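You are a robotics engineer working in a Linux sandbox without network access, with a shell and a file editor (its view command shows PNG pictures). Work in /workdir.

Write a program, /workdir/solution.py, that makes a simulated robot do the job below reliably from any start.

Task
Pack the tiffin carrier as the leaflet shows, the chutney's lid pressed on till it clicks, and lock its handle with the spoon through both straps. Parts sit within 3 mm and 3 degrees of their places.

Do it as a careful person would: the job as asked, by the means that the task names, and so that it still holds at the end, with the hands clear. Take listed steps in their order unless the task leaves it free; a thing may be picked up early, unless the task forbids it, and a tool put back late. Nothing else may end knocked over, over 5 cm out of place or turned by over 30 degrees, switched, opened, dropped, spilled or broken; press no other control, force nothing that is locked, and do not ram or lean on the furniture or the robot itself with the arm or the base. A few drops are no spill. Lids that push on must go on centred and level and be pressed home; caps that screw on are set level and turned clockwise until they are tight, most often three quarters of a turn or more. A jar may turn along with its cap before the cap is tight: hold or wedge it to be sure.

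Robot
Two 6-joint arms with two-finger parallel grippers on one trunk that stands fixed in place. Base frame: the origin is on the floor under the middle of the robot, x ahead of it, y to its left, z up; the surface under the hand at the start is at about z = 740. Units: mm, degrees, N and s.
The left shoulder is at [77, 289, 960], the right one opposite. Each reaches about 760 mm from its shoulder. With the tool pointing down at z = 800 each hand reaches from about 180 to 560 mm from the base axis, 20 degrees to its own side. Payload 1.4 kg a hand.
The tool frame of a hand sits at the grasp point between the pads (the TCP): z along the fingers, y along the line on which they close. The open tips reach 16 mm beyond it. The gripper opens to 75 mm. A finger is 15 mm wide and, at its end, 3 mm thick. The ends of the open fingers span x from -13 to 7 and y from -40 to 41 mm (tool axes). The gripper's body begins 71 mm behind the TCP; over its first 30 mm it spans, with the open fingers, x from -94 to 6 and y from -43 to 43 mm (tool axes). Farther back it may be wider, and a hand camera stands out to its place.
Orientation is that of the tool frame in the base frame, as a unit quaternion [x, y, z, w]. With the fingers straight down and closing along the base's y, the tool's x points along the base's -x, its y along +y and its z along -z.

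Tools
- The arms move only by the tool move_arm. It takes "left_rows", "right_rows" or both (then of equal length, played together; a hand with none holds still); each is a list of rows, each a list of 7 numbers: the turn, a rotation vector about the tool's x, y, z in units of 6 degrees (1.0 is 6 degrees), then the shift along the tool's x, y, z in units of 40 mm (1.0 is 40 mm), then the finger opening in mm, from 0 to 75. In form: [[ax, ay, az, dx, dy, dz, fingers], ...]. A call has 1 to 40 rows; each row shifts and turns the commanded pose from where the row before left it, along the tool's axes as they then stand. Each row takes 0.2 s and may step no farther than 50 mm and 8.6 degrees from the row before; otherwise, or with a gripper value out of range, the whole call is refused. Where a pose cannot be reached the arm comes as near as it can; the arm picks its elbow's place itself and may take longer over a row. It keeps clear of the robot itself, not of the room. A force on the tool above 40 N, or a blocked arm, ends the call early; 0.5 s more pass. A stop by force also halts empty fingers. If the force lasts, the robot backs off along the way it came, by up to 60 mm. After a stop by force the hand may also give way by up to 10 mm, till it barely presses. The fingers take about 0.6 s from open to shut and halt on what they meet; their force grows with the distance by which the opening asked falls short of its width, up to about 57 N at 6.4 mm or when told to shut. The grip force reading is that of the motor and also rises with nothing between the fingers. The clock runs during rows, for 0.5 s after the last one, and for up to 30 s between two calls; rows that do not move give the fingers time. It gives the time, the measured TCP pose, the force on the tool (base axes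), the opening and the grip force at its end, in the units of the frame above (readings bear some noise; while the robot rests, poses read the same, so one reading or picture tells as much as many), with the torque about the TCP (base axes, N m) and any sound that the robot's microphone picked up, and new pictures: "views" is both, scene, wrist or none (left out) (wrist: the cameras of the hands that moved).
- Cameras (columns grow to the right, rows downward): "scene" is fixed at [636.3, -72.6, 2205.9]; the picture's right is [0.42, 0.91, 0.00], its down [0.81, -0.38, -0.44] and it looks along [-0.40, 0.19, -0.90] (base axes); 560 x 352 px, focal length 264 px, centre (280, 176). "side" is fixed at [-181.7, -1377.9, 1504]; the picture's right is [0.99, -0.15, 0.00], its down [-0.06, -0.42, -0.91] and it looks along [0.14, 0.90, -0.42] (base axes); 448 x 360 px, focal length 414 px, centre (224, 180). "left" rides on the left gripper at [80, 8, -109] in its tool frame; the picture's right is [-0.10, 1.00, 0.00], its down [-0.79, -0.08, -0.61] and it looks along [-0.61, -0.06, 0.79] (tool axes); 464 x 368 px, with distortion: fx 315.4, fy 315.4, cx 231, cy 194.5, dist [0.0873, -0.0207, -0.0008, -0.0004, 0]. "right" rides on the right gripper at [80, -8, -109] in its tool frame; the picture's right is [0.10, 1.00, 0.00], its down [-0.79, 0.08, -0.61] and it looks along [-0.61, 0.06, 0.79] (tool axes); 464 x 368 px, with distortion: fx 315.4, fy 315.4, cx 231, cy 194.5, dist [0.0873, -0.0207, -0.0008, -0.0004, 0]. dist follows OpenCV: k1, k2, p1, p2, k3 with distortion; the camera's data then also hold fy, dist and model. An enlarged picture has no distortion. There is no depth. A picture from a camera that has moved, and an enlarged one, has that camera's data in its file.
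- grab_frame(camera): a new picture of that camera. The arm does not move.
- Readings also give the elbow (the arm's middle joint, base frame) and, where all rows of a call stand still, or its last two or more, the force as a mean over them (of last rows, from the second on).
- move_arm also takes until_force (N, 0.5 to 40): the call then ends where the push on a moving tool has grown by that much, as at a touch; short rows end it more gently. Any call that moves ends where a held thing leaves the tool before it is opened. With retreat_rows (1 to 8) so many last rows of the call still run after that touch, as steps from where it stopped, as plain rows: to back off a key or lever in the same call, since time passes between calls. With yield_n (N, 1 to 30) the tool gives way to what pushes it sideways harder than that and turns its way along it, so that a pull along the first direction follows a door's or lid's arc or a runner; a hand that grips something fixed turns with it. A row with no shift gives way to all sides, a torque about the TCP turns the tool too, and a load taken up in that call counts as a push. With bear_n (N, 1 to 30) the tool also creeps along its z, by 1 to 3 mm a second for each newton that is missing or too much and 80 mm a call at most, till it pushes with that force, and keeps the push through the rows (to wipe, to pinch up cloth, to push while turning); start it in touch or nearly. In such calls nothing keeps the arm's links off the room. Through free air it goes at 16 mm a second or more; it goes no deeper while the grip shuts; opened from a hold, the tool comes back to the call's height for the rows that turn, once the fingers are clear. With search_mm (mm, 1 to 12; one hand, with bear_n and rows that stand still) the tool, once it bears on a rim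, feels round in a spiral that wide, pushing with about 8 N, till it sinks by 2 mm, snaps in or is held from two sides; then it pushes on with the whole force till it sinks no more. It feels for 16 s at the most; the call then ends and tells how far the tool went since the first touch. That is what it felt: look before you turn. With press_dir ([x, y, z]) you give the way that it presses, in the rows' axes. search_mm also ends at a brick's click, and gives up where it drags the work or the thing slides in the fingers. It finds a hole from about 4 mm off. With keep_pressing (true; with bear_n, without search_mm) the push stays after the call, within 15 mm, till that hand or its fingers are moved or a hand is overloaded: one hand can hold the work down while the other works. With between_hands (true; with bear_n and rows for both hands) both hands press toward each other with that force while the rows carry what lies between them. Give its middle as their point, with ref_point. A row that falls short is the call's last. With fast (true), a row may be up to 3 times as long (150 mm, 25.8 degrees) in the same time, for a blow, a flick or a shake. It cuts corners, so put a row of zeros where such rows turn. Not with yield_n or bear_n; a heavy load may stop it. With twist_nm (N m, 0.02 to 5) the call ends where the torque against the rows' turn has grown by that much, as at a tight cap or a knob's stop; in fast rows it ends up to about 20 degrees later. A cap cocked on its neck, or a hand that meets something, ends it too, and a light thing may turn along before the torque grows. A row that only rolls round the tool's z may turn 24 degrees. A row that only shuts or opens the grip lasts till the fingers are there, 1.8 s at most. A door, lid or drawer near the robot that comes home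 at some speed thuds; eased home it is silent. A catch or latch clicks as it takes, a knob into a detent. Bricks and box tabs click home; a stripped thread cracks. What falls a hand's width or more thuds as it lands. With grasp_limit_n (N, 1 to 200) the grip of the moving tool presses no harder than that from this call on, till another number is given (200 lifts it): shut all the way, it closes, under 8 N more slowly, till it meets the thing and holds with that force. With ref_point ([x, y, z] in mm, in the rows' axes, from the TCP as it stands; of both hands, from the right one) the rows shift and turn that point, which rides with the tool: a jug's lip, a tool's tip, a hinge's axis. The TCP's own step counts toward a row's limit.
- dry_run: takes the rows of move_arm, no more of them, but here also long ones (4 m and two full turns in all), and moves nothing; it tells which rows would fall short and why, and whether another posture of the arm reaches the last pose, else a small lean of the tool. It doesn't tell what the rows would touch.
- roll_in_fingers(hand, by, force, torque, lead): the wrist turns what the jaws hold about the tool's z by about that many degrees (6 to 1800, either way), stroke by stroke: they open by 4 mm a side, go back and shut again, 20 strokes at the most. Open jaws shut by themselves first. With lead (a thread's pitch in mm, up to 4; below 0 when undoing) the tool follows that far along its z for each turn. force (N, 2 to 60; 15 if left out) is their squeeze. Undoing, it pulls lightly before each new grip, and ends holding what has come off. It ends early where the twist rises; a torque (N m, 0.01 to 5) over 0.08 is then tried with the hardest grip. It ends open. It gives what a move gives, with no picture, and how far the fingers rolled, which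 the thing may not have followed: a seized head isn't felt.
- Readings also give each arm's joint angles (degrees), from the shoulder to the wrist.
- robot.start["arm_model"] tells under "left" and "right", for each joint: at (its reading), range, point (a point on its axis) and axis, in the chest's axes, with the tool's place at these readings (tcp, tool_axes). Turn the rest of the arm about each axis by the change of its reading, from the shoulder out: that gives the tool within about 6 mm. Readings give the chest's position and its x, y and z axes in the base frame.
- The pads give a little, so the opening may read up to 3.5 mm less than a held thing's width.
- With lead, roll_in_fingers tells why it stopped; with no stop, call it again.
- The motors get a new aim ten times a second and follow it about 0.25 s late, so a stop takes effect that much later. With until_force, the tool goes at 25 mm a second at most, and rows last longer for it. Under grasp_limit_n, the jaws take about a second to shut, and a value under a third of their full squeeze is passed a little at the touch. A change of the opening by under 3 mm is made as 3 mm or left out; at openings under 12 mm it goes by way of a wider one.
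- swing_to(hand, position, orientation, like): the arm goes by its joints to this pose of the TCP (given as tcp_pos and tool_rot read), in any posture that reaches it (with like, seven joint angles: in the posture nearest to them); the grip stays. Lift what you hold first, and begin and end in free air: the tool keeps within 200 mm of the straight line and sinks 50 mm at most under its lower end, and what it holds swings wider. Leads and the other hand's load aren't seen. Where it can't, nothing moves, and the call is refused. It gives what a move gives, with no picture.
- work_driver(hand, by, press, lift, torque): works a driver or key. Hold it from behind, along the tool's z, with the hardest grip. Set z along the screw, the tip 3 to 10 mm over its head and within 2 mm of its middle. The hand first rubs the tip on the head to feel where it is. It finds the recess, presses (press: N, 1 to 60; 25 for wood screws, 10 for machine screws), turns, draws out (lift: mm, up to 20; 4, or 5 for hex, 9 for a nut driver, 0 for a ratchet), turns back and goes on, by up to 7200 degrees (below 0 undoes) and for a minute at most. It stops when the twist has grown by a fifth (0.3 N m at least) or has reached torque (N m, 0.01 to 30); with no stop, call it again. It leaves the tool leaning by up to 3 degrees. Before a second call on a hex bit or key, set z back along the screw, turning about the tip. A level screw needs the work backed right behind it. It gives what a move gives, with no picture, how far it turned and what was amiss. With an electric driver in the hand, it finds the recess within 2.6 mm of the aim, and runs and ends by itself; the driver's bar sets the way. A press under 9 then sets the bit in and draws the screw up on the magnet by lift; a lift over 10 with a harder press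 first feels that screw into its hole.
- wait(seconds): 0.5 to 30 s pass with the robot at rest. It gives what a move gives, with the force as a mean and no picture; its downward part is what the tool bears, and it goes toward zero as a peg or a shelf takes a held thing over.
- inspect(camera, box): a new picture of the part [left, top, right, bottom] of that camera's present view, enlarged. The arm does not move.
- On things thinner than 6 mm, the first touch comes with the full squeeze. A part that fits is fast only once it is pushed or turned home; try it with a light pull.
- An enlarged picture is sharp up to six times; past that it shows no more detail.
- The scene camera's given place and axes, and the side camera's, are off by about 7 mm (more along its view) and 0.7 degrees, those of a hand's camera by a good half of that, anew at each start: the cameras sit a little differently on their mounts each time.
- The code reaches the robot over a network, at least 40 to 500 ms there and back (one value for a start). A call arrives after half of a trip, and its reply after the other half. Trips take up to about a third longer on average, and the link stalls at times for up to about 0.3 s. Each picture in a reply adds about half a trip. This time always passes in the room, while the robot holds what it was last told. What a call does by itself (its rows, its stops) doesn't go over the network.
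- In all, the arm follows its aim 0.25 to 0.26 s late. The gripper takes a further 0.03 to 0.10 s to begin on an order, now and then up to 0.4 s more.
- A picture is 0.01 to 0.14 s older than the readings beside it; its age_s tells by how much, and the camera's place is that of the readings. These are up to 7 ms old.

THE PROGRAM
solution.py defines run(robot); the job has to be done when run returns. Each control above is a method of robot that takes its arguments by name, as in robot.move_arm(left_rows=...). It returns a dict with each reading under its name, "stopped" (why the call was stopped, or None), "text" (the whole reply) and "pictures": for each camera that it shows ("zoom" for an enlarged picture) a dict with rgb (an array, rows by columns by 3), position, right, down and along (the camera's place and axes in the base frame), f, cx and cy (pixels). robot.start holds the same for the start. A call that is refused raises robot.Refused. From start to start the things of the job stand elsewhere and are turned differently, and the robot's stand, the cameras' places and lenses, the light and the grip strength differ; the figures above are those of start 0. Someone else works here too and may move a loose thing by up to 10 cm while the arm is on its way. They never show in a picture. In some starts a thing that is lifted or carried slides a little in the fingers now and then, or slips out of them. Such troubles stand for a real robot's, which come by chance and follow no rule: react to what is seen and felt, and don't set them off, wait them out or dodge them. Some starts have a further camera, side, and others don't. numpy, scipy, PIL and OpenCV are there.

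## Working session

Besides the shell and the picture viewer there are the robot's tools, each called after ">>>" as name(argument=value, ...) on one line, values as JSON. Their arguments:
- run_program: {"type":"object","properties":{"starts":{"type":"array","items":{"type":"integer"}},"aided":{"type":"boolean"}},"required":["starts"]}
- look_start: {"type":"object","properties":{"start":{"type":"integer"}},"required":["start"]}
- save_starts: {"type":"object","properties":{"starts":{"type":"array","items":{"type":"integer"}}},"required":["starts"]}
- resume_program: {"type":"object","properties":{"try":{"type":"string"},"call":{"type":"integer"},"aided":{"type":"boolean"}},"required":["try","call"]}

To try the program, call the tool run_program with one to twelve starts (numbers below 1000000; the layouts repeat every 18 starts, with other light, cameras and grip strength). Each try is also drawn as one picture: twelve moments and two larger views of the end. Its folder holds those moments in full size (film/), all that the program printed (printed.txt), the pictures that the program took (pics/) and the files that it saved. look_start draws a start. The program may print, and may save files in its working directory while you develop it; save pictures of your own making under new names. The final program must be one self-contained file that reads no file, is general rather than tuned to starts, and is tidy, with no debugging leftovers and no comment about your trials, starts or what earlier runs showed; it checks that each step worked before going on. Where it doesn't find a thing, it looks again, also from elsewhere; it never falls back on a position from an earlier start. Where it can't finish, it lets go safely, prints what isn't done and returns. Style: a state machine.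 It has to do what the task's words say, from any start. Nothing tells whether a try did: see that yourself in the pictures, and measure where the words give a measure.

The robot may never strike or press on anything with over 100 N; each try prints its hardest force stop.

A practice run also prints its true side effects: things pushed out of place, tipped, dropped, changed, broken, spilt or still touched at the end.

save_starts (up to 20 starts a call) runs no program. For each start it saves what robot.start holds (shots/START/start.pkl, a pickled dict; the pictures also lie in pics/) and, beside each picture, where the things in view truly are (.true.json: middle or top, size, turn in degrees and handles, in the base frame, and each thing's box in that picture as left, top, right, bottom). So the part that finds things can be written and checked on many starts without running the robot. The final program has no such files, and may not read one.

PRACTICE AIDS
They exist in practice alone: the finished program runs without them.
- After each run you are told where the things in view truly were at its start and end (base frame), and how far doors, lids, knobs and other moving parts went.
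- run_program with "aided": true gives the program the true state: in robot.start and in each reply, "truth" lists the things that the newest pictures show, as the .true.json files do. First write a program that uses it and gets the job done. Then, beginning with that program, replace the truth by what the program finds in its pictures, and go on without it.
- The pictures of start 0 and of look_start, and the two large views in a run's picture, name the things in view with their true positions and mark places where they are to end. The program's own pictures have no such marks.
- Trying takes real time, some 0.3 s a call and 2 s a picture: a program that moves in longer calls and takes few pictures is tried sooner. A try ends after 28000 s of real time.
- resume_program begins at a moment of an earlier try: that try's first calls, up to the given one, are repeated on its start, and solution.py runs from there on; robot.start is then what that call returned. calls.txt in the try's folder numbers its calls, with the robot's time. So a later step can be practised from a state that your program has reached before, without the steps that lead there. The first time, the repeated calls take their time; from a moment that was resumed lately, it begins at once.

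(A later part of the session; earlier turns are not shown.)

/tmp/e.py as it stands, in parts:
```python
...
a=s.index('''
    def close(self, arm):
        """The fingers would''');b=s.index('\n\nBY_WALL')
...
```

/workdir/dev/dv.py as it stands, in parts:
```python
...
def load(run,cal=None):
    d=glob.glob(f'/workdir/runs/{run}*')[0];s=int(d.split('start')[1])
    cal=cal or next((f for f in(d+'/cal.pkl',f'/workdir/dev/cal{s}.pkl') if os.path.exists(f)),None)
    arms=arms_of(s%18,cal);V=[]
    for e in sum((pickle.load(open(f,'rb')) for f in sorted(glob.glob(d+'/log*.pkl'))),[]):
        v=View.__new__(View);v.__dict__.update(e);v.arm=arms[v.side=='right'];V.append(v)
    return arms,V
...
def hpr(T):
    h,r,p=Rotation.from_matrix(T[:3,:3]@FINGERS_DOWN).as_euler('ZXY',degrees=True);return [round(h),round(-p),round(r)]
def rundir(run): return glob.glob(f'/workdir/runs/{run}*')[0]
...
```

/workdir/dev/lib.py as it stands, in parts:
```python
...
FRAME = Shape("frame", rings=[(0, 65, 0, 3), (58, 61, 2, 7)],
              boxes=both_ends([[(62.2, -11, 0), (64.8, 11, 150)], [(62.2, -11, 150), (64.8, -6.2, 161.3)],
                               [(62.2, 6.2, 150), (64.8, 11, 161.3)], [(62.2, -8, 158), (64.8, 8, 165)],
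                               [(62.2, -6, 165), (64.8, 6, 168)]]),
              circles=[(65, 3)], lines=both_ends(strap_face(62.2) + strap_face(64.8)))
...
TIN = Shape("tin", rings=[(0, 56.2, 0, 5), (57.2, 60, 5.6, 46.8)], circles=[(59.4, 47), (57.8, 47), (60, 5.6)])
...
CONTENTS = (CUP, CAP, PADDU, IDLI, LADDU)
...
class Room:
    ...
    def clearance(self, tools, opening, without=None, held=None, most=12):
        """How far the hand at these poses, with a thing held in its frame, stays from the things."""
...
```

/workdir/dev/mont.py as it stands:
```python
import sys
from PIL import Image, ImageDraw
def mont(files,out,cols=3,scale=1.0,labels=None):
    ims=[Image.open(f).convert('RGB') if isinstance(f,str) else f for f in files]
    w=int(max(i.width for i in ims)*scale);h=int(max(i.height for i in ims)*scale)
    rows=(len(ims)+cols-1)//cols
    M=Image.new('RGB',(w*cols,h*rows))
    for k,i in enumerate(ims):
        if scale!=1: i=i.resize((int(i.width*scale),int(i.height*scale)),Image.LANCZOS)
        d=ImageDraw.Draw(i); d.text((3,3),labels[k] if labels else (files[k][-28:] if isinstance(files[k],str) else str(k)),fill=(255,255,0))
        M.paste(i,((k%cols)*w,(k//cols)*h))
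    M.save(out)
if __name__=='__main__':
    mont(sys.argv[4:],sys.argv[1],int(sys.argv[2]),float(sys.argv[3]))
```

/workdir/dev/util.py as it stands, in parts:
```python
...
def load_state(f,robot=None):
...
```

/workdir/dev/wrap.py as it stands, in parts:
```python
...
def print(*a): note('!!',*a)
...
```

```bash
cd /workdir/dev && export OMP_NUM_THREADS=1 OPENBLAS_NUM_THREADS=1 && cat > nq.py <<'E'
"""nudges: clearance, miss before and after"""
from dv import *
for r in sys.argv[1:]:
  for d in sorted(glob.glob('/workdir/runs/%s*'%r)):
    L=[l for l in open(d+'/trace.txt') if ' == ' in l or ' !! OFF' in l or 'Setback' in l]
    for f in sorted(glob.glob(d+'/state*_nudge.pkl')):
        p,_=load_state(f);room=p.room;m=p.move;n=int(f.split('state')[-1][:4]);T=room.things;g=[]
        for sel in (lambda t:t.shape is FRAME,lambda t:t.shape is TIN,lambda t:t.shape in CONTENTS and t is not m.thing):
            room.things=[t for t in T if sel(t)];g.append(room.clearance(m.to_thing[-1][None],m.opening,most=9)[0])
        nxt=next((l for l in L if int(l.split()[0])>n),'')
        print(d[-11:],n,m.thing.shape.name[-5:],p.number,hpr(m.to_thing[-1]),'gaps',np.round(g,1),'miss %.1f'%p.misses[p.number],'>',nxt.strip()[:70])
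E
python3 nq.py 046 047
```

```text
046_start37 364 paddu 3 [26, 20, 5] gaps [0.3 0.5 0.9] miss 1.7 > 389 == PLACED [-0.5 -0.1 -0.3] t0.0
046_start37 532 idli 7 [32, -15, -4] gaps [2.1 2.2 9. ] miss 1.6 > 540 !! Setback: the idli has moved
046_start37 544 idli 7 [72, 5, 0] gaps [ 0.6 -0.2  9. ] miss 5.7 > 568 !! OFF [0.8 -3.4 -0.3] t0.0 [6]
046_start37 570 idli 7 [32, -15, -4] gaps [1.6 1.2 9. ] miss 3.5 > 591 == PLACED [0.2 0 -0.2] t0.0 [6]
046_start37 647 idli 6 [-84, 5, -4] gaps [0.4 0.1 9. ] miss 2.3 > 668 == PLACED [-0.1 -1.1 -0.6] t0.0
046_start37 977 y lid 13 [156, -10, 0] gaps [5.3 9.  5.3] miss 2.8 > 997 == PLACED [0.2 -0.2 -0.6] t0.3
046_start38 260 paddu 2 [9, 0, -10] gaps [3.1 1.7 1.4] miss 2.0 > 286 == PLACED [1 -0.5 -0.] t0.0
046_start38 381 paddu 4 [4, 30, -10] gaps [4.4 1.9 2.1] miss 1.7 > 417 == PLACED [0.3 0 -1.5] t0.0
046_start38 557 idli 7 [89, 5, 4] gaps [1.6 0.9 9. ] miss 1.9 > 581 == PLACED [-0.1 -0.8 -0.2] t0.0
046_start38 806 laddu 12 [-126, 30, 0] gaps [4.1 5.6 5.5] miss 1.6 > 832 == PLACED [-1.2 0 -0.7] t0.0
046_start41 572 idli 8 [4, 30, 0] gaps [8.5 4.6 6.5] miss 5.2 > 594 == PLACED [-0.5 1 -1.3] t0.0
046_start41 709 y cup 10 [23, 15, 0] gaps [7.7 6.3 9. ] miss 1.9 > 733 == PLACED [0.2 0.1 -1.2] t0.5
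046_start43 629 idli 8 [101, -10, 0] gaps [9.  4.6 6.5] miss 2.9 > 655 == PLACED [1.6 0.5 0.1] t0.0 [6]
046_start43 1102 y lid 13 [96, -16, 2] gaps [9.  9.  5.6] miss 2.5 > 1130 == PLACED [-0.2 -1.1 -0.9] t1.2
046_start45 274 paddu 1 [-28, 5, 5] gaps [1.3 0.1 0.2] miss 3.1 > 305 == PLACED [-0.4 1 -0.8] t0.0
046_start45 415 paddu 4 [-33, 45, -5] gaps [1.9 2.9 8.6] miss 5.8 > 440 == PLACED [0.8 -0.4 -0.7] t0.0 [3]
046_start45 583 idli 7 [72, 10, 4] gaps [2.2 0.9 9. ] miss 2.0 > 614 == PLACED [1 -0.5 0.] t0.0 [6]
046_start47 870 laddu 12 [12, 10, -10] gaps [9.  3.7 9. ] miss 1.8 > 891 == PLACED [1.2 -0.4 -0.3] t0.0 [11]
046_start48 906 idli 8 [-157, -10, 0] gaps [4.8 2.9 5.8] miss 5.3 > 931 !! OFF [-1.4 -1.2 -1.] t0.0
046_start48 933 idli 8 [-157, -10, 0] gaps [4.4 6.3 4.2] miss 1.9 > 957 == PLACED [1.7 0 -0.5] t0.0
046_start49 249 paddu 1 [-39, 0, 10] gaps [1.6 1.7 2.1] miss 3.4 > 275 == PLACED [-1.2 0 0.7] t0.0
046_start49 1078 idli 6 [-95, 5, -8] gaps [1.4 0.9 9. ] miss 2.6 > 1089 !! Setback: the idli is not where it was
046_start49 1154 idli 6 [-60, -10, 0] gaps [1.4 0.2 2.1] miss 1.2 > 1183 !! OFF [2.3 -0.9 -2.8] t0.0
046_start49 1185 idli 6 [-100, 5, -4] gaps [0.4 0.3 9. ] miss 2.8 > 1196 !! Setback: the idli is not where it was
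046_start49 1279 idli 6 [-60, -10, 0] gaps [-0.2  3.2  1.6] miss 1.9 > 1306 == PLACED [-0.5 -0.9 -2.4] t0.0
046_start50 205 paddu 4 [42, 0, 10] gaps [6.1 4.7 9. ] miss 2.2 > 228 == PLACED [0.3 -0.5 0.2] t0.0 [1, 2, 3]
046_start50 277 paddu 2 [91, 25, 10] gaps [5.4 2.9 9. ] miss 1.7 > 305 == PLACED [1.1 0.7 0.3] t0.0 [1]
046_start50 666 idli 7 [-40, 5, 4] gaps [3.7 1.4 9. ] miss 3.8 > 678 !! Setback: the idli is not where it was
046_start50 690 idli 7 [-30, 5, 8] gaps [4.9 1.7 9. ] miss 5.2 > 696 !! Setback: the idli is not where it was
046_start51 792 y lid 13 [-18, 1, 2] gaps [9.  5.3 5.5] miss 2.0 > 812 !! OFF [1 -0.1 -0.7] t1.5
046_start51 814 y lid 13 [-8, 1, -1] gaps [9.  5.9 5.4] miss 1.8 > 836 == PLACED [-0.4 -0.3 0.3] t1.0
046_start52 894 idli 7 [36, -5, -8] gaps [ 1.7  4.1 -0.6] miss 2.0 > 914 !! Setback: the idli is not where it was
046_start52 926 idli 7 [70, 5, -4] gaps [-1.2 -1.2  9. ] miss 2.0 > 972 == PLACED [1.4 -0.4 -1.1] t0.0 [6]
046_start52 973 idli 6 [-59, 5, 0] gaps [-1.  -0.9  9. ] miss 4.8 > 1016 !! OFF [-3.8 -0.5 0.7] t0.0
046_start52 1017 idli 6 [-60, 5, 0] gaps [-0.5 -0.3  9. ] miss 3.9 > 1051 !! OFF [-2.2 1.5 -0.8] t0.0
046_start52 1053 idli 6 [-70, 5, 0] gaps [ 3.2 -0.2  9. ] miss 2.6 > 1080 == PLACED [-1 0.3 -0.4] t0.0
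046_start52 1081 idli 7 [80, 10, 0] gaps [-0.7 -0.8  9. ] miss 2.8 > 1109 == PLACED [-0.6 1 -0.2] t0.0 [6]
046_start52 1111 idli 6 [-60, 5, 0] gaps [-1.   0.3  9. ] miss 2.5 > 1151 == PLACED [-0.4 -0.9 -0.8] t0.0
046_start52 1153 idli 7 [80, 10, 0] gaps [-0.1 -0.4  9. ] miss 2.6 > 1166 !! Setback: the idli is not where it was
046_start52 1178 idli 7 [80, 10, 0] gaps [-0.2 -0.1  9. ] miss 2.4 > 1191 !! Setback: the idli is not where it was
046_start52 1256 idli 7 [-110, 45, 0] gaps [-1.  -0.6  9. ] miss 8.3 > 1260 !! Setback: the idli has moved
047_start57 317 paddu 1 [-16, 0, 10] gaps [4.3 1.9 1.4] miss 1.9 > 342 !! OFF [-1.7 1 0.6] t0.0
047_start57 343 paddu 1 [-26, 0, 10] gaps [3.1 1.5 1.4] miss 1.9 > 380 == PLACED [0 -0.2 -0.9] t0.0
047_start57 743 idli 8 [-11, 30, 0] gaps [9.  3.4 9. ] miss 1.7 > 768 == PLACED [-0.2 -1 -0.5] t0.0
047_start58 226 paddu 2 [28, -10, -5] gaps [4.4 6.6 9. ] miss 2.9 > 256 == PLACED [0 1 -0.1] t0.0 [1]
047_start58 682 idli 6 [-77, 10, -4] gaps [3.4 1.  9. ] miss 2.0 > 706 == PLACED [0.5 -0.7 0.5] t0.0
047_start58 752 idli 8 [-2, 30, 0] gaps [9.  3.9 8.8] miss 2.4 > 779 == PLACED [0.3 -0.4 -0.4] t0.0
047_start58 881 y cup 10 [3, 20, 0] gaps [9.  7.7 9. ] miss 2.4 > 907 == PLACED [0 -0.3 -1.3] t0.1
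047_start58 1100 laddu 12 [-132, 35, 0] gaps [7.1 5.7 4.7] miss 2.0 > 1128 == PLACED [-0.2 -0.7 -1.2] t0.0 [11]
047_start58 1192 laddu 11 [-33, -5, 5] gaps [6.5 3.7 3.9] miss 2.3 > 1222 !! OFF [0.7 -1.8 -0.8] t0.0
047_start58 1223 laddu 11 [-53, 0, 0] gaps [4.4 5.  5.2] miss 1.9 > 1259 == PLACED [-0.7 -0.1 -0.7] t0.0
047_start58 1339 y lid 13 [-28, 9, 1] gaps [9.  6.  5.4] miss 2.9 > 1367 !! OFF [0.5 -2.2 -0.5] t0.5
047_start58 1368 y lid 13 [-28, 10, 0] gaps [9.  5.5 5.2] miss 2.2 > 1405 !! OFF [1.8 1.6 -0.7] t0.2
047_start58 1406 y lid 13 [-18, 15, 0] gaps [9.  5.8 5.3] miss 2.4 > 1432 == PLACED [1 0.1 -0.6] t0.6
047_start60 312 paddu 3 [59, 30, 10] gaps [2.9 1.2 9. ] miss 5.5 > 338 == PLACED [-0.7 0 -0.6] t0.0
047_start61 797 laddu 11 [-93, -5, 5] gaps [6.5 4.6 4.2] miss 1.7 > 819 == PLACED [-0.5 -0.6 -1.] t0.0
047_start61 885 y lid 13 [96, -15, 1] gaps [9.  9.  5.6] miss 2.9 > 908 == PLACED [-1.6 0 -1.] t0.8
047_start64 219 paddu 1 [-16, -5, 10] gaps [6.7 4.8 9. ] miss 3.3 > 244 == PLACED [-0.3 0.7 -0.6] t0.0
047_start64 789 laddu 11 [-25, -5, 5] gaps [3.5 4.  6.7] miss 1.9 > 809 == PLACED [-0.1 -0.8 -0.9] t0.0
047_start65 238 paddu 2 [2, 5, -10] gaps [4.2 2.1 9. ] miss 2.6 > 261 == PLACED [1.2 0.1 -0.7] t0.0 [1]
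047_start65 393 paddu 4 [-44, 25, -10] gaps [4.9 3.5 9. ] miss 4.0 > 421 !! OFF [1.6 -1 -1.1] t0.0 [3]
047_start65 423 paddu 4 [-53, 25, -10] gaps [4.  2.6 9. ] miss 1.9 > 450 !! OFF [1.4 -1.4 -0.7] t0.0 [3]
047_start65 451 paddu 4 [-54, 25, -10] gaps [4.2 3.2 8.6] miss 2.0 > 479 == PLACED [1.8 -0.9 -1.] t0.0 [3]
047_start65 573 paddu 4 [-44, 30, -10] gaps [-0.7 -0.9  7.9] miss 8.3 > 604 == PLACED [2.3 -0.2 -1.3] t0.0 [3]
047_start65 606 paddu 3 [17, 35, 5] gaps [ 1.2 -1.1 -1.5] miss 9.2 > 614 !! Setback: the paddu has moved
047_start65 678 paddu 3 [11, 30, 5] gaps [4.  2.2 3.1] miss 4.9 > 718 !! OFF [-1.3 0.3 -3.6] t0.0
047_start65 719 paddu 3 [1, 45, 5] gaps [1.5 1.6 1.9] miss 2.5 > 754 == PLACED [-0.9 -1.3 -1.8] t0.0
047_start65 965 idli 8 [-18, 35, 0] gaps [9.  3.9 9. ] miss 1.8 > 990 == PLACED [0 -0.9 -0.5] t0.0
047_start65 1265 y lid 13 [-28, 24, -1] gaps [7.  9.  5.3] miss 2.4 > 1293 !! OFF [1.1 -1.4 -0.7] t1.2
047_start65 1295 y lid 13 [-8, 25, -1] gaps [8.4 9.  4.7] miss 1.8 > 1317 == PLACED [0.2 -0.1 -0.9] t0.3
047_start66 367 paddu 4 [8, 30, -10] gaps [4.  1.3 2.1] miss 1.7 > 396 == PLACED [0.1 0.9 -0.3] t0.0
047_start66 508 idli 6 [-62, 10, -4] gaps [ 0.7 -0.4  9. ] miss 1.9 > 531 == PLACED [0.7 -1 -0.8] t0.0
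047_start66 714 idli 6 [-62, 10, -4] gaps [ 2.4 -1.6  6. ] miss 3.8 > 744 !! OFF [-1.5 2.6 -1.1] t0.0
047_start66 745 idli 6 [-62, 10, -4] gaps [1.  0.  3.7] miss 3.0 > 779 == PLACED [-0.5 0.3 -0.4] t0.0
047_start66 802 idli 7 [40, -5, -8] gaps [0.6 4.8 0.5] miss 10.6 > 831 !! OFF [-1.4 -6 0.3] t0.0
047_start66 832 idli 8 [13, 25, 0] gaps [9.  4.2 7.9] miss 4.1 > 860 !! OFF [1.8 -1.5 -1.2] t0.0 [7]
047_start66 861 idli 8 [13, 30, 0] gaps [8.9 3.7 8.9] miss 2.3 > 890 == PLACED [0.2 0.7 -0.5] t0.0 [7]
047_start66 1220 y lid 13 [-12, 24, -1] gaps [5.6 9.  5.4] miss 2.5 > 1241 == PLACED [0 0.1 -0.2] t0.9
047_start67 276 paddu 1 [-51, 10, 5] gaps [0.4 0.8 0.4] miss 1.9 > 280 !! Setback: the paddu has moved
047_start67 355 paddu 1 [-30, -15, 5] gaps [0.5 1.1 0.8] miss 1.5 > 373 !! Setback: the paddu has slipped out of the fingers
047_start68 214 paddu 4 [42, -5, 10] gaps [5.1 3.8 9. ] miss 1.7 > 240 == PLACED [0.1 -0.5 -0.3] t0.0 [1, 2, 3]
047_start68 304 paddu 2 [92, 30, 10] gaps [4.2 3.5 9. ] miss 1.9 > 329 == PLACED [1.4 0.4 0.] t0.0 [1]
047_start68 379 paddu 3 [72, 0, -10] gaps [3.6 1.4 1.3] miss 2.1 > 404 == PLACED [-0.6 0.3 -0.4] t0.0 [1]
047_start68 553 idli 7 [-93, -5, -8] gaps [1.3 1.2 9. ] miss 1.6 > 575 == PLACED [0.8 0.1 -0.] t0.0 [6]
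047_start70 268 paddu 2 [-140, 25, 5] gaps [1.3 1.9 1. ] miss 3.4 > 302 !! OFF [1.2 1.4 0.1] t0.0
047_start70 304 paddu 2 [20, 0, -10] gaps [3.6 1.7 1.3] miss 1.8 > 334 == PLACED [1.4 0.6 -0.5] t0.0
047_start70 686 idli 8 [5, 35, 0] gaps [8.6 3.4 9. ] miss 3.8 > 709 == PLACED [0.9 0.2 -0.5] t0.0
047_start70 876 laddu 11 [-34, 10, 5] gaps [3.3 2.5 9. ] miss 1.7 > 914 == PLACED [-0.9 -1 -0.4] t0.0
```

```bash
cd /workdir && grep '!!\|==' runs/047_start65/trace.txt | grep -v "the held" | awk '$1>=340 && $1<=800' | cut -c1-160; awk '$1>=484 && $1<=620' runs/047_start65/trace.txt | grep -v "settle\|-- \|fingers . (75" | grep -v "F[0-9]* \(idli\|laddu\|lid\|handle\|spoon\|chut\)" | cut -c1-150
```

```text
345 == MOVE 4 paddu l -80,25,-10 -53,25,-10 m-4.6 
392 !! OFF [0.3 -4 -0.9] t0.0 [3]
393 == NUDGE 4 paddu l -44,25,-10 -44,25,-10 m0.0 
421 !! OFF [1.6 -1 -1.1] t0.0 [3]
423 == NUDGE 4 paddu l -53,25,-10 -53,25,-10 m0.0 
450 !! OFF [1.4 -1.4 -0.7] t0.0 [3]
451 == NUDGE 4 paddu l -54,25,-10 -54,25,-10 m0.0 
479 == PLACED [1.8 -0.9 -1.] t0.0 [3]
480 == MOVE 3 paddu r -30,30,10 7,30,10 m-5.3 
500 !! Setback: the paddu has slipped out of the fingers
517 == MOVE 3 paddu r 60,30,10 7,30,10 m-5.3 
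572 !! OFF [0.2 7.3 -7.1] t0.0 
573 == NUDGE 4 paddu l -44,30,-10 -44,30,-10 m0.0 
604 == PLACED [2.3 -0.2 -1.3] t0.0 [3]
606 == NUDGE 3 paddu r 17,35,5 17,35,5 m0.0 
614 !! Setback: the paddu has moved
618 == MOVE 3 paddu r 7,45,5 2,45,5 m-33.8 
677 !! OFF [1.8 4.6 -1.9] t0.0 
678 == NUDGE 3 paddu r 11,30,5 11,30,5 m0.0 
718 !! OFF [-1.3 0.3 -3.6] t0.0 
719 == NUDGE 3 paddu r 1,45,5 1,45,5 m0.0 
754 == PLACED [-0.9 -1.3 -1.8] t0.0 
755 == MOVE 5 tin l 0,25,0 -88,25,0 m-0.3 
488 F78 paddu [105] [502.5 -359.7 743.9] d [-0.1 0.1 0.1 0 0 0.] sup 1.00 seen 1.00 [0.5 0.2 0.4 0 0 0.]
494 fingers r (np.float64(47.5), 20) 47.1 0.1
495 fingers r (np.float64(44.0), 20) 44.0 0.0
496 fingers r (np.float64(40.5), 20) 40.9 0.1
497 fingers r (np.float64(37.0), 20) 38.1 0.2
498 !! move_arm stopped in row 3 (right hand): the held thing left the tool; the commanded pose is now the measured one ['stopped in row 3 (right hand
499 fingers r (np.float64(33.5), 20) 33.2 0.9
500 !! Setback: the paddu has slipped out of the fingers
503 fingers r (33.5, 20) 33.2 0.0
506 fingers r (42,) 42.2 0.1
515 F79 paddu [106, 108, 107] [498.4 -360.2 744.1] d [-1.9 0.8 -1.7 0 0 0.] sup 0.84 seen 3.00 [0.2 0.2 0.2 0 0 0.]
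515 F80 paddu [106, 108, 107] [498.4 -360.2 744.1] d [-1.9 -2.2 2.1 0 0 0.] sup 0.84 seen 3.00 [0.2 0.2 0.2 0 0 0.]
517 == MOVE 3 paddu r 60,30,10 7,30,10 m-5.3 
518 fingers r (51,) 51.1 0.0
520 F81 paddu [109] [499.1 -359.1 743.8] d [0.7 1.2 -0.4 0 0 0.] sup 0.92 seen 1.00 [0.2 0.5 0.5 0 0 0.]
522 F82 paddu [110] [498.9 -359.7 743.6] d [-0.3 -0.6 -0.1 0 0 0.] sup 0.83 seen 1.00 [0.2 0.6 0.4 0 0 0.]
522 F83 paddu [110] [498.9 -359.7 743.6] d [-0.2 -0.6 -0.1 0 0 0.] sup 0.81 seen 1.00 [0.3 0.7 0.5 0 0 0.]
530 fingers r (np.float64(47.5), 20) 47.1 0.0
531 fingers r (np.float64(44.0), 20) 44.0 0.0
532 fingers r (np.float64(40.5), 20) 40.9 0.0
533 fingers r (np.float64(37.0), 20) 36.9 0.0
534 !! move_arm stopped in row 3 (right hand): the held thing left the tool; the commanded pose is now the measured one ['stopped in row 3 (right hand
535 fingers r (np.float64(33.5), 20) 33.5 2.3
539 F84 paddu [111] [492.5 -380.7 799.9] d [0.9 1.5 0.2 0 0 -0.] sup 0.98 seen 0.66 [0.3 0 0.4 0 0 0.]
542 F85 tin [112] [502.2 6 742.] d [2.6 1.5 1.2 0 0 -0.] sup 0.97 seen 0.65 [0.3 0.1 0.3 0 0 0.]
545 F86 paddu [113] [532.1 21.2 812.5] d [0.3 0 0.2 0 0 0.] sup 0.83 seen 0.66 [0.2 0 0.3 0 0 0.]
545 F87 paddu [113] [532.6 21.3 812.2] d [0.8 0.1 0 0 0 0.] sup 0.81 seen 0.67 [0.3 0 0.5 0 0 0.]
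545 F88 paddu [113] [535.9 22 810.] d [4.1 0.9 -2.2 0 0 -0.] sup 0.96 seen 0.70 [0.4 0 0.6 0 0 0.]
549 F89 tin [114] [500.6 4.1 742.2] d [-1.6 -1.9 0.1 0 0 -0.] sup 0.98 seen 0.68 [0.3 0.3 0.4 0 0 0.]
549 F90 tin [115] [496.6 6.6 743.] d [-5.6 0.6 0.9 0 0 -0.] sup 0.85 seen 0.56 [0.1 0.3 0.4 0 0 0.]
549 F91 tin [115] [495.5 5.3 742.7] d [-6.7 -0.7 0.7 0 0 -0.] sup 0.95 seen 0.56 [0.1 0.3 0.4 0 0 0.]
549 F92 paddu [114, 115] [536.3 21.6 810.6] d [4.5 0.8 -1.4 0 0 -0.] sup 0.75 seen 1.31 [0.1 0.3 0.2 0 0 0.]
549 F93 paddu [114, 115] [532.3 25.9 813.8] d [0.5 5 1.8 0 0 0.] sup 0.84 seen 1.27 [0.1 0.2 0.2 0 0 0.]
564 fingers r (42,) 41.5 0.0
572 F94 tin [116] [501.6 5.9 743.2] d [-0.6 -0.1 1.1 0 0 -0.] sup 0.97 seen 0.80 [0.2 0.1 0.3 0 0 0.]
572 F95 tin [117] [501.2 5.8 743.1] d [-0.4 -0.1 -0.1 0 0 0.] sup 1.00 seen 0.68 [0.1 0.1 0.4 0 0 0.]
572 F96 paddu [116, 117] [528.7 17.3 747.5] d [-0.9 -3.6 -0.7 0 0 -0.] sup 0.78 seen 1.97 [0.2 0.2 0.3 0 0 0.]
572 F97 paddu [116, 117] [536.9 18.5 741.1] d [7.4 -2.4 -7.1 0 0 0.] sup 0.83 seen 1.78 [0.3 0.1 0.3 0 0 0.]
572 F98 paddu [116, 117] [509.7 -28.4 747.4] d [-4.4 -4.5 0.2 0 0 0.] sup 0.99 seen 1.86 [0.1 0.1 0.2 0 0 0.]
572 F99 paddu [116, 117] [487 34.7 747.4] d [-0.5 0.1 0.1 0 0 0.] sup 0.99 seen 1.70 [0.1 0.1 0.3 0 0 0.]
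572 F100 paddu [116, 117] [472.5 -9.3 747.5] d [-0.7 0.6 -0.2 0 0 -0.] sup 1.00 seen 1.52 [0.1 0.1 0.2 0 0 0.]
572 !! OFF [0.2 7.3 -7.1] t0.0 
573 == NUDGE 4 paddu l -44,30,-10 -44,30,-10 m0.0 
574 fingers l (42,) 41.9 0.1
577 F101 paddu [118] [507.9 -29.8 747.7] d [-1.8 -1.4 0.3 0 0 -0.] sup 0.98 seen 0.84 [0.3 0.4 0.5 0 0 0.]
581 F102 paddu [119] [507.3 -29.5 747.6] d [-0.7 0.3 0 0 0 0.] sup 1.00 seen 0.78 [0.4 0.4 0.4 0 0 0.]
587 fingers l (np.float64(37.75), 20) 37.5 4.4
588 fingers l (np.float64(33.5), 20) 33.8 3.4
595 fingers l (42,) 41.9 0.1
604 F103 tin [120] [501.4 4.3 742.6] d [-0.2 -1.6 -0.6 0 0 -0.] sup 0.88 seen 0.75 [0.2 0.1 0.3 0 0 0.]
604 F104 tin [121] [500.6 4.9 743.] d [-0.9 0.6 0.4 0 0 -0.] sup 0.99 seen 0.68 [0.1 0.3 0.3 0 0 0.]
604 F105 paddu [120, 121] [514.5 -26.1 746.3] d [1.3 -0.7 -1.3 0 0 -0.] sup 1.00 seen 1.12 [0.3 0.2 0.3 0 0 0.]
604 F106 paddu [120, 121] [486.8 33.2 746.5] d [0 0 -0.3 0 0 0.] sup 1.00 seen 1.50 [0.1 0.1 0.2 0 0 0.]
604 F107 paddu [120, 121] [472.2 -10.8 746.9] d [-0.1 0.1 -0.1 0 0 -0.] sup 1.00 seen 1.00 [0.1 0.1 0.2 0 0 0.]
604 == PLACED [2.3 -0.2 -1.3] t0.0 [3]
606 == NUDGE 3 paddu r 17,35,5 17,35,5 m0.0 
607 fingers r (42,) 41.5 0.0
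610 F108 paddu [122] [537.9 23.4 741.4] d [1.1 6.4 0.9 0 0 -0.] sup 0.98 seen 0.83 [0.5 0.2 0.4 0 0 0.]
614 F109 paddu [123] [538.3 23.5 742.7] d [0.4 0.1 1.3 0 0 -0.] sup 1.00 seen 0.84 [0.5 0.2 0.4 0 0 0.]
614 !! Setback: the paddu has moved
618 == MOVE 3 paddu r 7,45,5 2,45,5 m-33.8 
619 fingers r (42,) 41.5 0.1
```

```bash
cd /workdir && grep '!!\|==' runs/047_start58/trace.txt | grep -v "the held" | awk '$1>=530' | cut -c1-260
```

```text
530 == PLACED [0 0.9 0.] t1.2 
532 == MOVE 7 idli r 80,5,0 130,5,0 m-0.2 RELAY
563 == MOVE 7 idli l -130,-15,-4 33,-15,-4 m-4.8 
565 !! Setback: the left arm was stopped: out of reach
567 == MOVE 7 idli l 60,-15,-4 33,-15,-4 m-4.8 
606 == PLACED [0.4 0.9 0.2] t0.0 [6]
607 == MOVE 6 idli r 90,5,0 85,5,0 m-0.2 RELAY
642 == MOVE 6 idli l 55,10,-4 -77,10,-4 m-6.9 
680 !! OFF [2 0.2 -0.6] t0.0 
682 == NUDGE 6 idli l -77,10,-4 -77,10,-4 m0.0 
706 == PLACED [0.5 -0.7 0.5] t0.0 
707 == MOVE 8 idli l -40,40,0 -2,40,0 m-2.1 
750 !! OFF [2.2 -1 -0.4] t0.0 
752 == NUDGE 8 idli l -2,30,0 -2,30,0 m0.0 
779 == PLACED [0.3 -0.4 -0.4] t0.0 
780 == MOVE 9 tin l -70,10,0 -92,10,0 m-0.2 
828 == PLACED [0.6 0.2 0.3] t1.1 
830 == MOVE 10 chutney cup r 30,45,0 3,45,0 m-1.4 
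879 !! OFF [-2.3 0.4 -0.7] t0.2 
881 == NUDGE 10 chutney cup l 3,20,0 3,20,0 m0.0 
907 == PLACED [0 -0.3 -1.3] t0.1 
908 == MOVE 12 laddu l -50,40,0 -127,40,0 m-1.7 
977 !! Setback: the left arm was stopped: out of reach
978 !! Setback: the left arm was stopped: out of reach
984 !! OFF [-7 -13 -0.6] t0.0 [11]
986 == MOVE 12 laddu l 23,-5,0 58,-5,0 m-8.9 
988 !! Setback: the left arm was stopped: out of reach
1043 == MOVE 12 laddu l 23,-5,0 58,-5,0 m-13.3 
1099 !! OFF [-1.3 -1.6 -0.5] t0.0 [11]
1100 == NUDGE 12 laddu l -132,35,0 -132,35,0 m0.0 
1128 == PLACED [-0.2 -0.7 -1.2] t0.0 [11]
1129 == MOVE 11 laddu r 10,40,0 108,40,0 m-3.1 
1157 !! Setback: the laddu is held up
1190 !! OFF [-0.6 -2.2 -0.4] t0.0 
1192 == NUDGE 11 laddu l -33,-5,5 -33,-5,5 m0.0 
1222 !! OFF [0.7 -1.8 -0.8] t0.0 
1223 == NUDGE 11 laddu l -53,0,0 -53,0,0 m0.0 
1259 == PLACED [-0.7 -0.1 -0.7] t0.0 
1260 == MOVE 13 chutney lid l -110,15,0 2,15,0 m-1.4 
1313 == PLACED [0.1 -0.4 1.4] t1.1 
1329 !! move_arm None ['heard: snap']
1338 !! OFF [-0.6 -2.8 -1.1] t1.5 
1339 == NUDGE 13 chutney lid l -28,9,1 -28,9,1 m0.0 
1367 !! OFF [0.5 -2.2 -0.5] t0.5 
1368 == NUDGE 13 chutney lid l -28,10,0 -28,10,0 m0.0 
1405 !! OFF [1.8 1.6 -0.7] t0.2 
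1406 == NUDGE 13 chutney lid l -18,15,0 -18,15,0 m0.0 
1432 == PLACED [1 0.1 -0.6] t0.6 
1434 == MOVE 14 lid l -110,0,0 -138,0,0 m-1.0 
1479 !! OFF [0.2 3.3 1.2] t5.1 
1481 == MOVE 14 lid l 89,-10,-5 -142,-10,0 m-4.7 
1525 == PLACED [0.6 -1.4 -0.1] t0.9 
1527 == MOVE 15 handle l -96,10,20 -92,10,20 m-0.4 
1554 == MOVE 15 handle l 82,-15,-30 88,-15,-30 m-0.9 
1599 == PLACED [0.4 1.2 1.2] t0.4 
1601 == MOVE 16 spoon r 83,35,0 88,35,0 m-0.7 
1687 == PLACED [-0.7 0.1 0.4] t0.2 
1689 !! The carrier is packed and locked.
```

```bash
cd /workdir && awk '($1>=930 && $1<=990)||($1>=1144&&$1<=1160)||($1>=1450&&$1<=1480)' runs/047_start58/trace.txt | cut -c1-150; cd dev; cat > t43.py <<'E'
from dv import *
C=pickle.load(open(rundir('047_start58')+'/calls.pkl','rb'))
for n in (565,977,978,988):
    for k in (n-2,n-1):
        c=C[k];print(k+1,c[0],len(c[1].get('left_rows',[])),c[2].get('left_joint angles'),[l for l in c[2]['text'].split('\n') if 'reach' in l])
E
python3 t43.py
```

```text
932 F173 laddu [181] [450.9 37.3 903.6] d [0 0 0.3 0 0 -0.] sup 0.91 seen 0.55 [0.2 0 0.3 0 0 0.]
932 -- lower 155 448
936 F174 tin [182] [463.4 68.1 826.6] d [4 -0.3 -1.7 0 0 0.] sup 0.96 seen 0.68 [0.2 0.3 0.4 0 0 0.]
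936 F175 tin [183] [463.9 66.9 826.4] d [4.4 -1.4 -1.9 0 0 0.] sup 1.00 seen 0.65 [0.5 0.1 0.5 0 0 0.]
936 F176 laddu [182, 183] [447.4 36.9 903.2] d [-3.5 -0.3 -0.3 0 0 -0.] sup 0.99 seen 1.47 [0.2 0.1 0.1 0 0 0.]
952 settle l [443.6 52.1 915.2] [10.5 -4.7 -4.6 -0.9 -2.7 0.1] F [-2.2 -0.7 -3.7]
956 settle l [450.6 49 893.2] [0.1 -0.3 1.2 0 -0.6 0.1] F [4.8 -2.4 -1.8]
960 settle l [447.1 50.5 875.9] [-12.4 5.3 3.9 1.1 2.7 -0.3] F [-1.2 0.5 0.8]
964 settle l [443.6 52.1 858.6] [-12.2 5.7 3.7 1 2.7 -0.1] F [-5.4 1.2 -0.2]
974 settle l [443.6 52.1 858.6] [-8.1 3.8 1.6 0.7 2.1 -0.2] F [-9.2 3.1 -1.1]
974 -- release 158 448
975 fingers l (36.7,) 36.4 0.0
976 settle l [432.4 57.3 891.5] [1.1 0.1 3 0.3 -0.2 -0.1] F [-2.1 0.4 -2.2]
977 !! Setback: the left arm was stopped: out of reach
977 -- recover 158 448
978 !! Setback: the left arm was stopped: out of reach
978 -- recover 158 448
979 fingers l (75,) 75.1 0.1
979 -- choose 158 448
979 -- check 158 448
984 F177 tin [184] [459.2 66.8 826.3] d [-0.3 -1.5 -2 0 0 0.] sup 0.95 seen 0.51 [0.1 0.2 0.3 0 0 0.]
984 F178 tin [185] [460.1 69.1 825.5] d [0.9 2.2 -0.8 0 0 -0.] sup 0.82 seen 0.69 [0.1 0.2 0.3 0 0 0.]
984 F179 tin [185] [460 69.3 825.3] d [0.8 2.5 -1 0 0 -0.] sup 0.81 seen 0.70 [0.1 0.2 0.3 0 0 0.]
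984 F180 laddu [184, 185] [422.2 51.5 830.7] d [-4.4 3.7 -0.6 0 0 -0.] sup 0.94 seen 1.98 [0.1 0.1 0.2 0 0 0.]
984 F181 chutney cup [184, 185] [475.8 66.4 829.8] d [-0.9 -0.3 -0.2 0 -0.2 0.] sup 0.90 seen 1.66 [0.1 0.1 0.1 0.4 0.5 0.]
984 !! OFF [-7 -13 -0.6] t0.0 [11]
984 -- choose 163 448
986 == MOVE 12 laddu l 23,-5,0 58,-5,0 m-8.9 
987 fingers l (36.7,) 37.1 0.0
988 !! Setback: the left arm was stopped: out of reach
988 -- recover 166 448
989 fingers l (75,) 75.1 0.1
989 -- review 166 448
1145 F210 laddu [229] [438.7 91.6 901.6] d [-0.1 0.2 0.3 0 0 0.] sup 1.00 seen 0.55 [0.2 0 0.3 0 0 0.]
1145 -- lower 188 448
1149 F211 tin [230] [459.3 67.3 826.5] d [-1 0.8 -0.9 0 0 0.] sup 0.90 seen 0.64 [0.2 0.3 0.4 0 0 0.]
1149 F212 tin [231] [460.5 67.1 824.6] d [0.2 0.6 -2.8 0 0 0.] sup 0.99 seen 0.58 [0.4 0.2 0.4 0 0 0.]
1149 F213 laddu [230, 231] [438.4 90.8 902.8] d [-0.4 -1 0.7 0 0 0.] sup 0.98 seen 1.45 [0.2 0.1 0.1 0 0 0.]
1152 settle r [440.6 85.9 913.5] [-0.1 -0.3 -1 0.1 0.1 -0.1] F [-0.1 -0.3 -0.9]
1153 settle r [440.5 85.7 896.] [0.5 0.1 -1 0 0.2 -0.1] F [6.1 3.1 0.3]
1157 settle r [440.5 85.8 879.4] [1 0.5 5 0.3 -0.1 -0.] F [1.7 0.7 -0.1]
1157 !! Setback: the laddu is held up
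1157 -- recover 191 448
1158 fingers r (24.0, 2) 32.0 5.9
1159 settle r [440.6 85.5 902.8] [0.5 -0.3 -2 -0.2 0.1 -0.1] F [-7.6 -5.2 -1.6]
1160 settle r [440.1 84.9 920.3] [0.2 0.1 -3.9 -0.3 0.2 -0.1] F [-4.6 -3.4 -1.9]
1160 -- sight 191 448
1451 settle l [461.2 251.3 802.] [1.8 -0.4 1.5 0 -0.1 0.] F [3.2 -0.6 -3.1]
1452 settle l [462.8 250.8 827.7] [-1 0.8 1.3 0 0 0.1] F [-0.3 -0.4 -3.8]
1454 F288 lid [271] [515.2 229.9 828.5] d [-0.3 0.2 -1.1 0.3 0.3 -0.] sup 0.99 seen 0.42 [0.1 0.1 0.3 0.2 0.2 0.]
1454 -- sight 233 448
1456 F289 tin [272] [457.5 67.9 828.] d [-3.4 1 3.3 0 0 0.] sup 0.95 seen 0.60 [0.2 0.1 0.3 0 0 0.]
1456 F290 frame [272] [459.2 68.3 740.5] d [-0.6 -0.1 0 0 0 -1.8] sup 0.94 seen 0.32 [0.2 0.1 0 0 0 0.3]
1456 -- bring 233 448
1459 F291 lid [273] [457.4 70.2 918.8] d [0.1 0.2 -0.4 0.1 0.1 0.] sup 0.97 seen 0.42 [0.1 0.1 0.2 0.1 0.2 0.]
1459 -- lower 233 448
1464 F292 frame [274] [464.4 67.3 740.3] d [5.2 -0.9 -0.2 0 0 0.2] sup 0.96 seen 0.27 [0.3 0.6 0.9 0 0 0.3]
1464 F293 frame [275] [460 66.7 739.4] d [0.8 -1.6 -1.1 0 0 0.9] sup 0.93 seen 0.42 [0.7 0.3 0.2 0 0 0.2]
1464 F294 lid [274, 275] [451.2 70.7 922.2] d [-6.1 0.5 3.5 -0.4 0.4 -2.2] sup 0.93 seen 1.51 [1.1 0.2 0.1 0.1 0.1 1.1]
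1466 settle l [427.4 112.6 936.7] [-0.2 -0.6 0.3 0 0.1 -0.] F [-3 0.2 -0.8]
1467 settle l [427.3 112.3 919.6] [-0.2 -0.1 0.5 0.1 0.1 -0.] F [1 -0.8 -0.1]
1468 settle l [427.4 112.6 902.2] [-0.1 -0.4 0.2 0.1 0.1 -0.] F [2.3 -2 1.7]
1468 settle l [427.4 112.6 902.2] [-0.1 -0.4 0.2 0.1 0.1 -0.] F [2.3 -2 1.7]
1470 settle l [427.4 112.6 892.7] [0.8 -0.9 3.2 -0.2 -0.3 0.1] F [-1.1 -1.4 1.7]
1470 -- release 238 448
1471 fingers l (13,) 13.3 0.3
1472 settle l [428.5 111.6 921.] [0.9 -0.7 -1.7 0 -0.1 0.] F [0.5 0 -1.8]
1473 settle l [428.2 111.8 946.] [0 -0.2 -1.1 0 -0.1 0.] F [-0.3 1.7 -1.4]
1475 fingers l (75,) 75.1 0.0
1475 -- choose 238 448
1475 -- check 238 448
1479 F295 frame [276] [462.8 67.8 738.3] d [3.6 -0.5 -2.2 0 0 2.4] sup 0.93 seen 0.53 [0.3 0.1 0.4 0 0 0.3]
1479 F296 frame [277] [462.5 69.6 738.] d [-0.3 1.9 -0.3 0 0 2.4] sup 1.00 seen 0.47 [0.1 0.5 0.5 0 0 0.1]
1479 F297 frame [276, 277] [462.8 67.8 738.3] d [0 0 0 0 0 2.4] sup 0.96 seen 1.02 [0.1 0.1 0 0 0 0.1]
1479 F298 lid [276, 277] [465.2 67.2 869.] d [2.4 0.5 1.2 0.2 -5.1 -0.] sup 0.95 seen 1.56 [0.1 0.1 0.2 0.2 0.2 0.]
1479 !! OFF [0.2 3.3 1.2] t5.1 
1479 -- choose 241 448
564 move_arm 5 [-24.9, -10.1, 0.0, 90.5, 59.6, 89.8, -0.4] []
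565 move_arm 40 [67.6, 40.7, 0.0, 86.6, 54.8, 100.4, -60.8] ["left hand out of reach, approached as far as the arm can: row 38 (row 38: the arm would meet the robot's body; short by 5.0 mm and 1.0 degrees)"]
976 move_arm 8 [24.6, 47.4, 0.0, 58.2, 80.0, 50.5, -106.7] []
977 move_arm 8 [24.3, 48.4, 0.0, 53.3, 80.1, 50.5, -106.9] ['left hand out of reach, approached as far as the arm can: row 5 (row 5: joint 4 at its end (1 is at the shoulder); short by 5.0 mm and 0.0 degrees)']
977 move_arm 8 [24.3, 48.4, 0.0, 53.3, 80.1, 50.5, -106.9] ['left hand out of reach, approached as far as the arm can: row 5 (row 5: joint 4 at its end (1 is at the shoulder); short by 5.0 mm and 0.0 degrees)']
978 move_arm 8 [24.9, 48.2, 0.0, 53.8, 80.1, 50.1, -105.6] ['left hand out of reach, approached as far as the arm can: row 2 (row 2: joint 4 at its end (1 is at the shoulder); short by 6.0 mm and 1.0 degrees)']
987 move_arm 5 [-24.8, -2.2, 0.0, 66.5, 81.2, 95.1, -4.6] []
988 move_arm 22 [-21.4, 3.3, 0.0, 57.0, 84.0, 95.7, -2.1] ['left hand out of reach, approached as far as the arm can: row 1 (row 1: joint 4 at its end (1 is at the shoulder); short by 13.0 mm and 1.0 degrees)']
```

```bash
cd /workdir/dev && export OMP_NUM_THREADS=1 OPENBLAS_NUM_THREADS=1 && cat > t43.py <<'E'
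from dv import *
d=rundir('047_start58')
for f in sorted(glob.glob(d+'/state09[0-9]*')):
    p,_=load_state(f);a=p.arms[0];print(f[-18:],'q',a.q.round(1),'aim-q',(a.aim-a.q).round(1),'lag',a.lag,'load %.1f'%a.load)
print(a.offsets,a.base_error,a.flex,a.chain.limits)
C=pickle.load(open(d+'/calls.pkl','rb'))
for k in list(range(930,953))+list(range(974,989)):
    c=C[k];r=np.array(c[1].get('left_rows',np.zeros((0,7))))
    if len(r): print(k+1,len(r),c[2].get('left_joint angles'),(r[:,:6].sum(0)*[6,6,6,40,40,40]).round(1))
E
python3 t43.py
```

```text
tate0903_check.pkl q [ 31.7  35.   72.   49.1 101.   33.3] aim-q [-0.  -0.  -0.1 -0.   0.  -0. ] lag [0.25 0.23 0.22 0.25 0.37 0.29] load 0.0
ate0903_choose.pkl q [ 31.7  35.   72.   49.1 101.   33.3] aim-q [-0.  -0.  -0.1 -0.   0.  -0. ] lag [0.25 0.23 0.22 0.25 0.37 0.29] load 0.0
ate0907_choose.pkl q [-2.4 48.8 66.2 77.9 35.7 69.8] aim-q [-0.1  0.7 -0.1 -0.1 -0.6  0.4] lag [0.24 0.23 0.22 0.24 0.37 0.28] load 0.1
tate0908_fetch.pkl q [-25.   -9.8  89.7  60.3  89.7   0.3] aim-q [-0.3 -0.6  0.8 -0.9  0.6 -0.5] lag [0.24 0.23 0.22 0.24 0.37 0.29] load 0.2
tate0926_sight.pkl q [50.9 54.  66.8 11.4 89.1  1.1] aim-q [ 0.2 -0.8 -0.1 -0.5  0.5 -0.2] lag [0.25 0.23 0.21 0.23 0.37 0.29] load 0.3
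tate0929_bring.pkl q [  21.8   46.1   52.3   80.1   51.1 -109.1] aim-q [-0.3  0.7 -0.3  6.7 -0.9 -0.6] lag [0.24 0.23 0.2  0.25 0.38 0.28] load 0.3
tate0932_lower.pkl q [  25.1   47.5   51.2   80.    50.  -106.1] aim-q [ 0.3 -0.8  0.6  3.6 -0.5  0.5] lag [0.24 0.23 0.21 0.27 0.38 0.28] load 0.2
te0974_release.pkl q [  24.6   49.1   63.4   73.4   50.1 -106.8] aim-q [ 0.1  0.7 -0.5 -3.3  0.  -0. ] lag [0.24 0.2  0.31 0.68 0.38 0.24] load -0.1
te0977_recover.pkl q [  24.3   48.4   53.3   80.1   50.5 -106.9] aim-q [0. 0. 0. 0. 0. 0.] lag [0.24 0.2  0.31 0.67 0.38 0.24] load -0.8
te0978_recover.pkl q [  24.9   48.2   53.8   80.1   50.1 -105.6] aim-q [0. 0. 0. 0. 0. 0.] lag [0.24 0.2  0.31 0.67 0.38 0.24] load -0.8
tate0979_check.pkl q [  24.9   48.2   53.8   80.1   50.1 -105.5] aim-q [-0.   0.1  0.1  0.   0.2 -0.1] lag [0.24 0.2  0.31 0.67 0.38 0.24] load 0.0
ate0979_choose.pkl q [  24.9   48.2   53.8   80.1   50.1 -105.5] aim-q [-0.   0.1  0.1  0.   0.2 -0.1] lag [0.24 0.2  0.31 0.67 0.38 0.24] load 0.0
ate0984_choose.pkl q [  23.9   11.6   85.4   64.1   71.8 -103.6] aim-q [ -0.2  -0.5   4.2 -10.    0.4   0.3] lag [0.24 0.2  0.31 0.67 0.38 0.24] load -0.2
tate0986_fetch.pkl q [-25.1  -5.2  77.4  71.4  93.2  -3.2] aim-q [-0.2 -2.8 10.3 -9.7 -1.4  2.6] lag [0.24 0.2  0.31 0.67 0.37 0.25] load -1.3
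te0988_recover.pkl q [-21.4   3.2  57.   84.   95.7  -2.1] aim-q [0. 0. 0. 0. 0. 0.] lag [0.24 0.2  0.31 0.67 0.37 0.25] load 0.0
ate0989_review.pkl q [-21.    3.5  56.4  84.   95.9  -2.1] aim-q [-0.4 -0.3  0.6  0.  -0.2 -0. ] lag [0.24 0.2  0.31 0.67 0.37 0.25] load 0.0
[-0.33  0.36  0.07  6.65  0.65 -0.36] [26.83 -5.07 -3.87 -0.23 -0.67  0.11] [0.   0.06 0.06 0.32 0.6  0.49] [[-148.  173.]
 [ -88.  118.]
 [   2.  175.]
 [ -88.   88.]
 [   2.  178.]
 [-118.  118.]]
931 5 [25.1, 47.5, 0.0, 51.2, 80.0, 50.0, -106.1] [  1.5  -0.6  -1.   -4.1 -14.6   2.6]
938 4 [24.6, 47.9, 0.0, 51.4, 80.0, 50.5, -106.8] [ 0.9  1.  -0.7 21.5  0.   4.6]
939 3 [24.6, 48.9, 0.0, 50.9, 80.0, 50.6, -106.6] [ 0.3  0.2 -0.8 -1.6 -0.7  1.3]
940 3 [24.7, 48.8, 0.0, 50.9, 80.0, 50.6, -106.2] [-0.7 -0.4  0.3 -5.6  1.  -4.7]
941 3 [24.7, 48.9, 0.0, 50.9, 80.0, 50.6, -106.6] [ 0.8 -0.2  0.1  3.1 -1.1  5.2]
942 3 [24.7, 48.9, 0.0, 50.9, 80.0, 50.6, -106.4] [ 0.   0.  -0.7 -0.4 -0.6 -0.4]
943 3 [24.8, 48.9, 0.0, 50.9, 80.0, 50.6, -106.3] [ 0.  -0.  -0.  -0.3 -0.1 -0. ]
944 3 [24.7, 49.2, 0.0, 49.9, 80.0, 50.6, -106.7] [ 0.1  0.   0.7 -0.6  0.4  0.2]
945 3 [24.6, 49.1, 0.0, 50.3, 80.1, 50.6, -106.4] [-0.5  0.1 -0.3 -6.1 -2.3 -7.1]
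946 3 [24.7, 49.1, 0.0, 50.3, 80.1, 50.6, -106.3] [ 0.   0.  -0.2  0.7 -0.6 -0.5]
947 3 [24.7, 48.9, 0.0, 50.3, 80.1, 50.6, -106.4] [ 0.1 -0.   0.6 -0.3 -0.1  0.2]
948 3 [24.6, 49.0, 0.0, 51.2, 80.0, 50.6, -106.2] [ 1.3 -0.4 -1.8  7.8 -3.7 10.1]
949 3 [24.6, 48.9, 0.0, 50.7, 80.1, 50.6, -106.2] [ -2.    0.6   2.3  -9.9   6.7 -14. ]
950 3 [24.6, 48.9, 0.0, 51.4, 80.0, 50.5, -106.2] [ 1.2 -0.4 -1.1  7.8 -3.   9.7]
951 3 [24.6, 48.9, 0.0, 51.4, 80.0, 50.6, -106.3] [ 0.  -0.  -0.   0.2 -0.  -0.4]
952 3 [24.6, 48.9, 0.0, 51.4, 80.0, 50.6, -106.3] [ 0.   0.   0.  -0.1  0.1 -0.2]
953 6 [24.6, 51.3, 0.0, 50.7, 79.9, 50.2, -106.9] [-0.2 -0.8  0.1 13.6  5.4 17.2]
975 5 [24.7, 48.9, 0.0, 63.5, 75.3, 50.1, -106.7] [  2.3  -0.7  -2.1  -5.6 -13.7  -2.6]
976 8 [24.6, 47.4, 0.0, 58.2, 80.0, 50.5, -106.7] [ -0.4   0.1   0.4 -27.    0.8 -29.9]
977 8 [24.3, 48.4, 0.0, 53.3, 80.1, 50.5, -106.9] [  0.   -0.2  -0.3  -4.7  10.  -14.9]
978 8 [24.9, 48.2, 0.0, 53.8, 80.1, 50.1, -105.6] [  1.7  -1.   -1.3 -21.2  -1.7  -8.3]
979 5 [24.9, 48.2, 0.0, 53.8, 80.1, 50.1, -105.5] [ 0.2  0.1 -0.2  1.2 -0.8  0.9]
980 8 [25.5, 47.1, 0.0, 53.4, 80.1, 51.8, -104.6] [  -4.5   30.9    0.7    1.1    6.3 -107.5]
981 10 [23.9, 11.6, 0.0, 85.4, 64.2, 71.8, -103.6] [ -18.6   25.6    9.6   12.8  -29.  -117.2]
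985 24 [-25.1, -5.2, 0.0, 77.4, 71.4, 93.2, -3.2] [ -39.    13.3 -143.5  221.3   83.1 -190.1]
987 5 [-24.8, -2.2, 0.0, 66.5, 81.2, 95.1, -4.6] [ -1.2   2.9   2.9  -5.4   5.9 -26.4]
988 22 [-21.4, 3.3, 0.0, 57.0, 84.0, 95.7, -2.1] [  12.    36.3   -4.7  123.6 -394.4  238.7]
989 5 [-21.0, 3.5, 0.0, 56.4, 84.0, 95.9, -2.1] [0. 0. 0. 0. 0. 0.]
```

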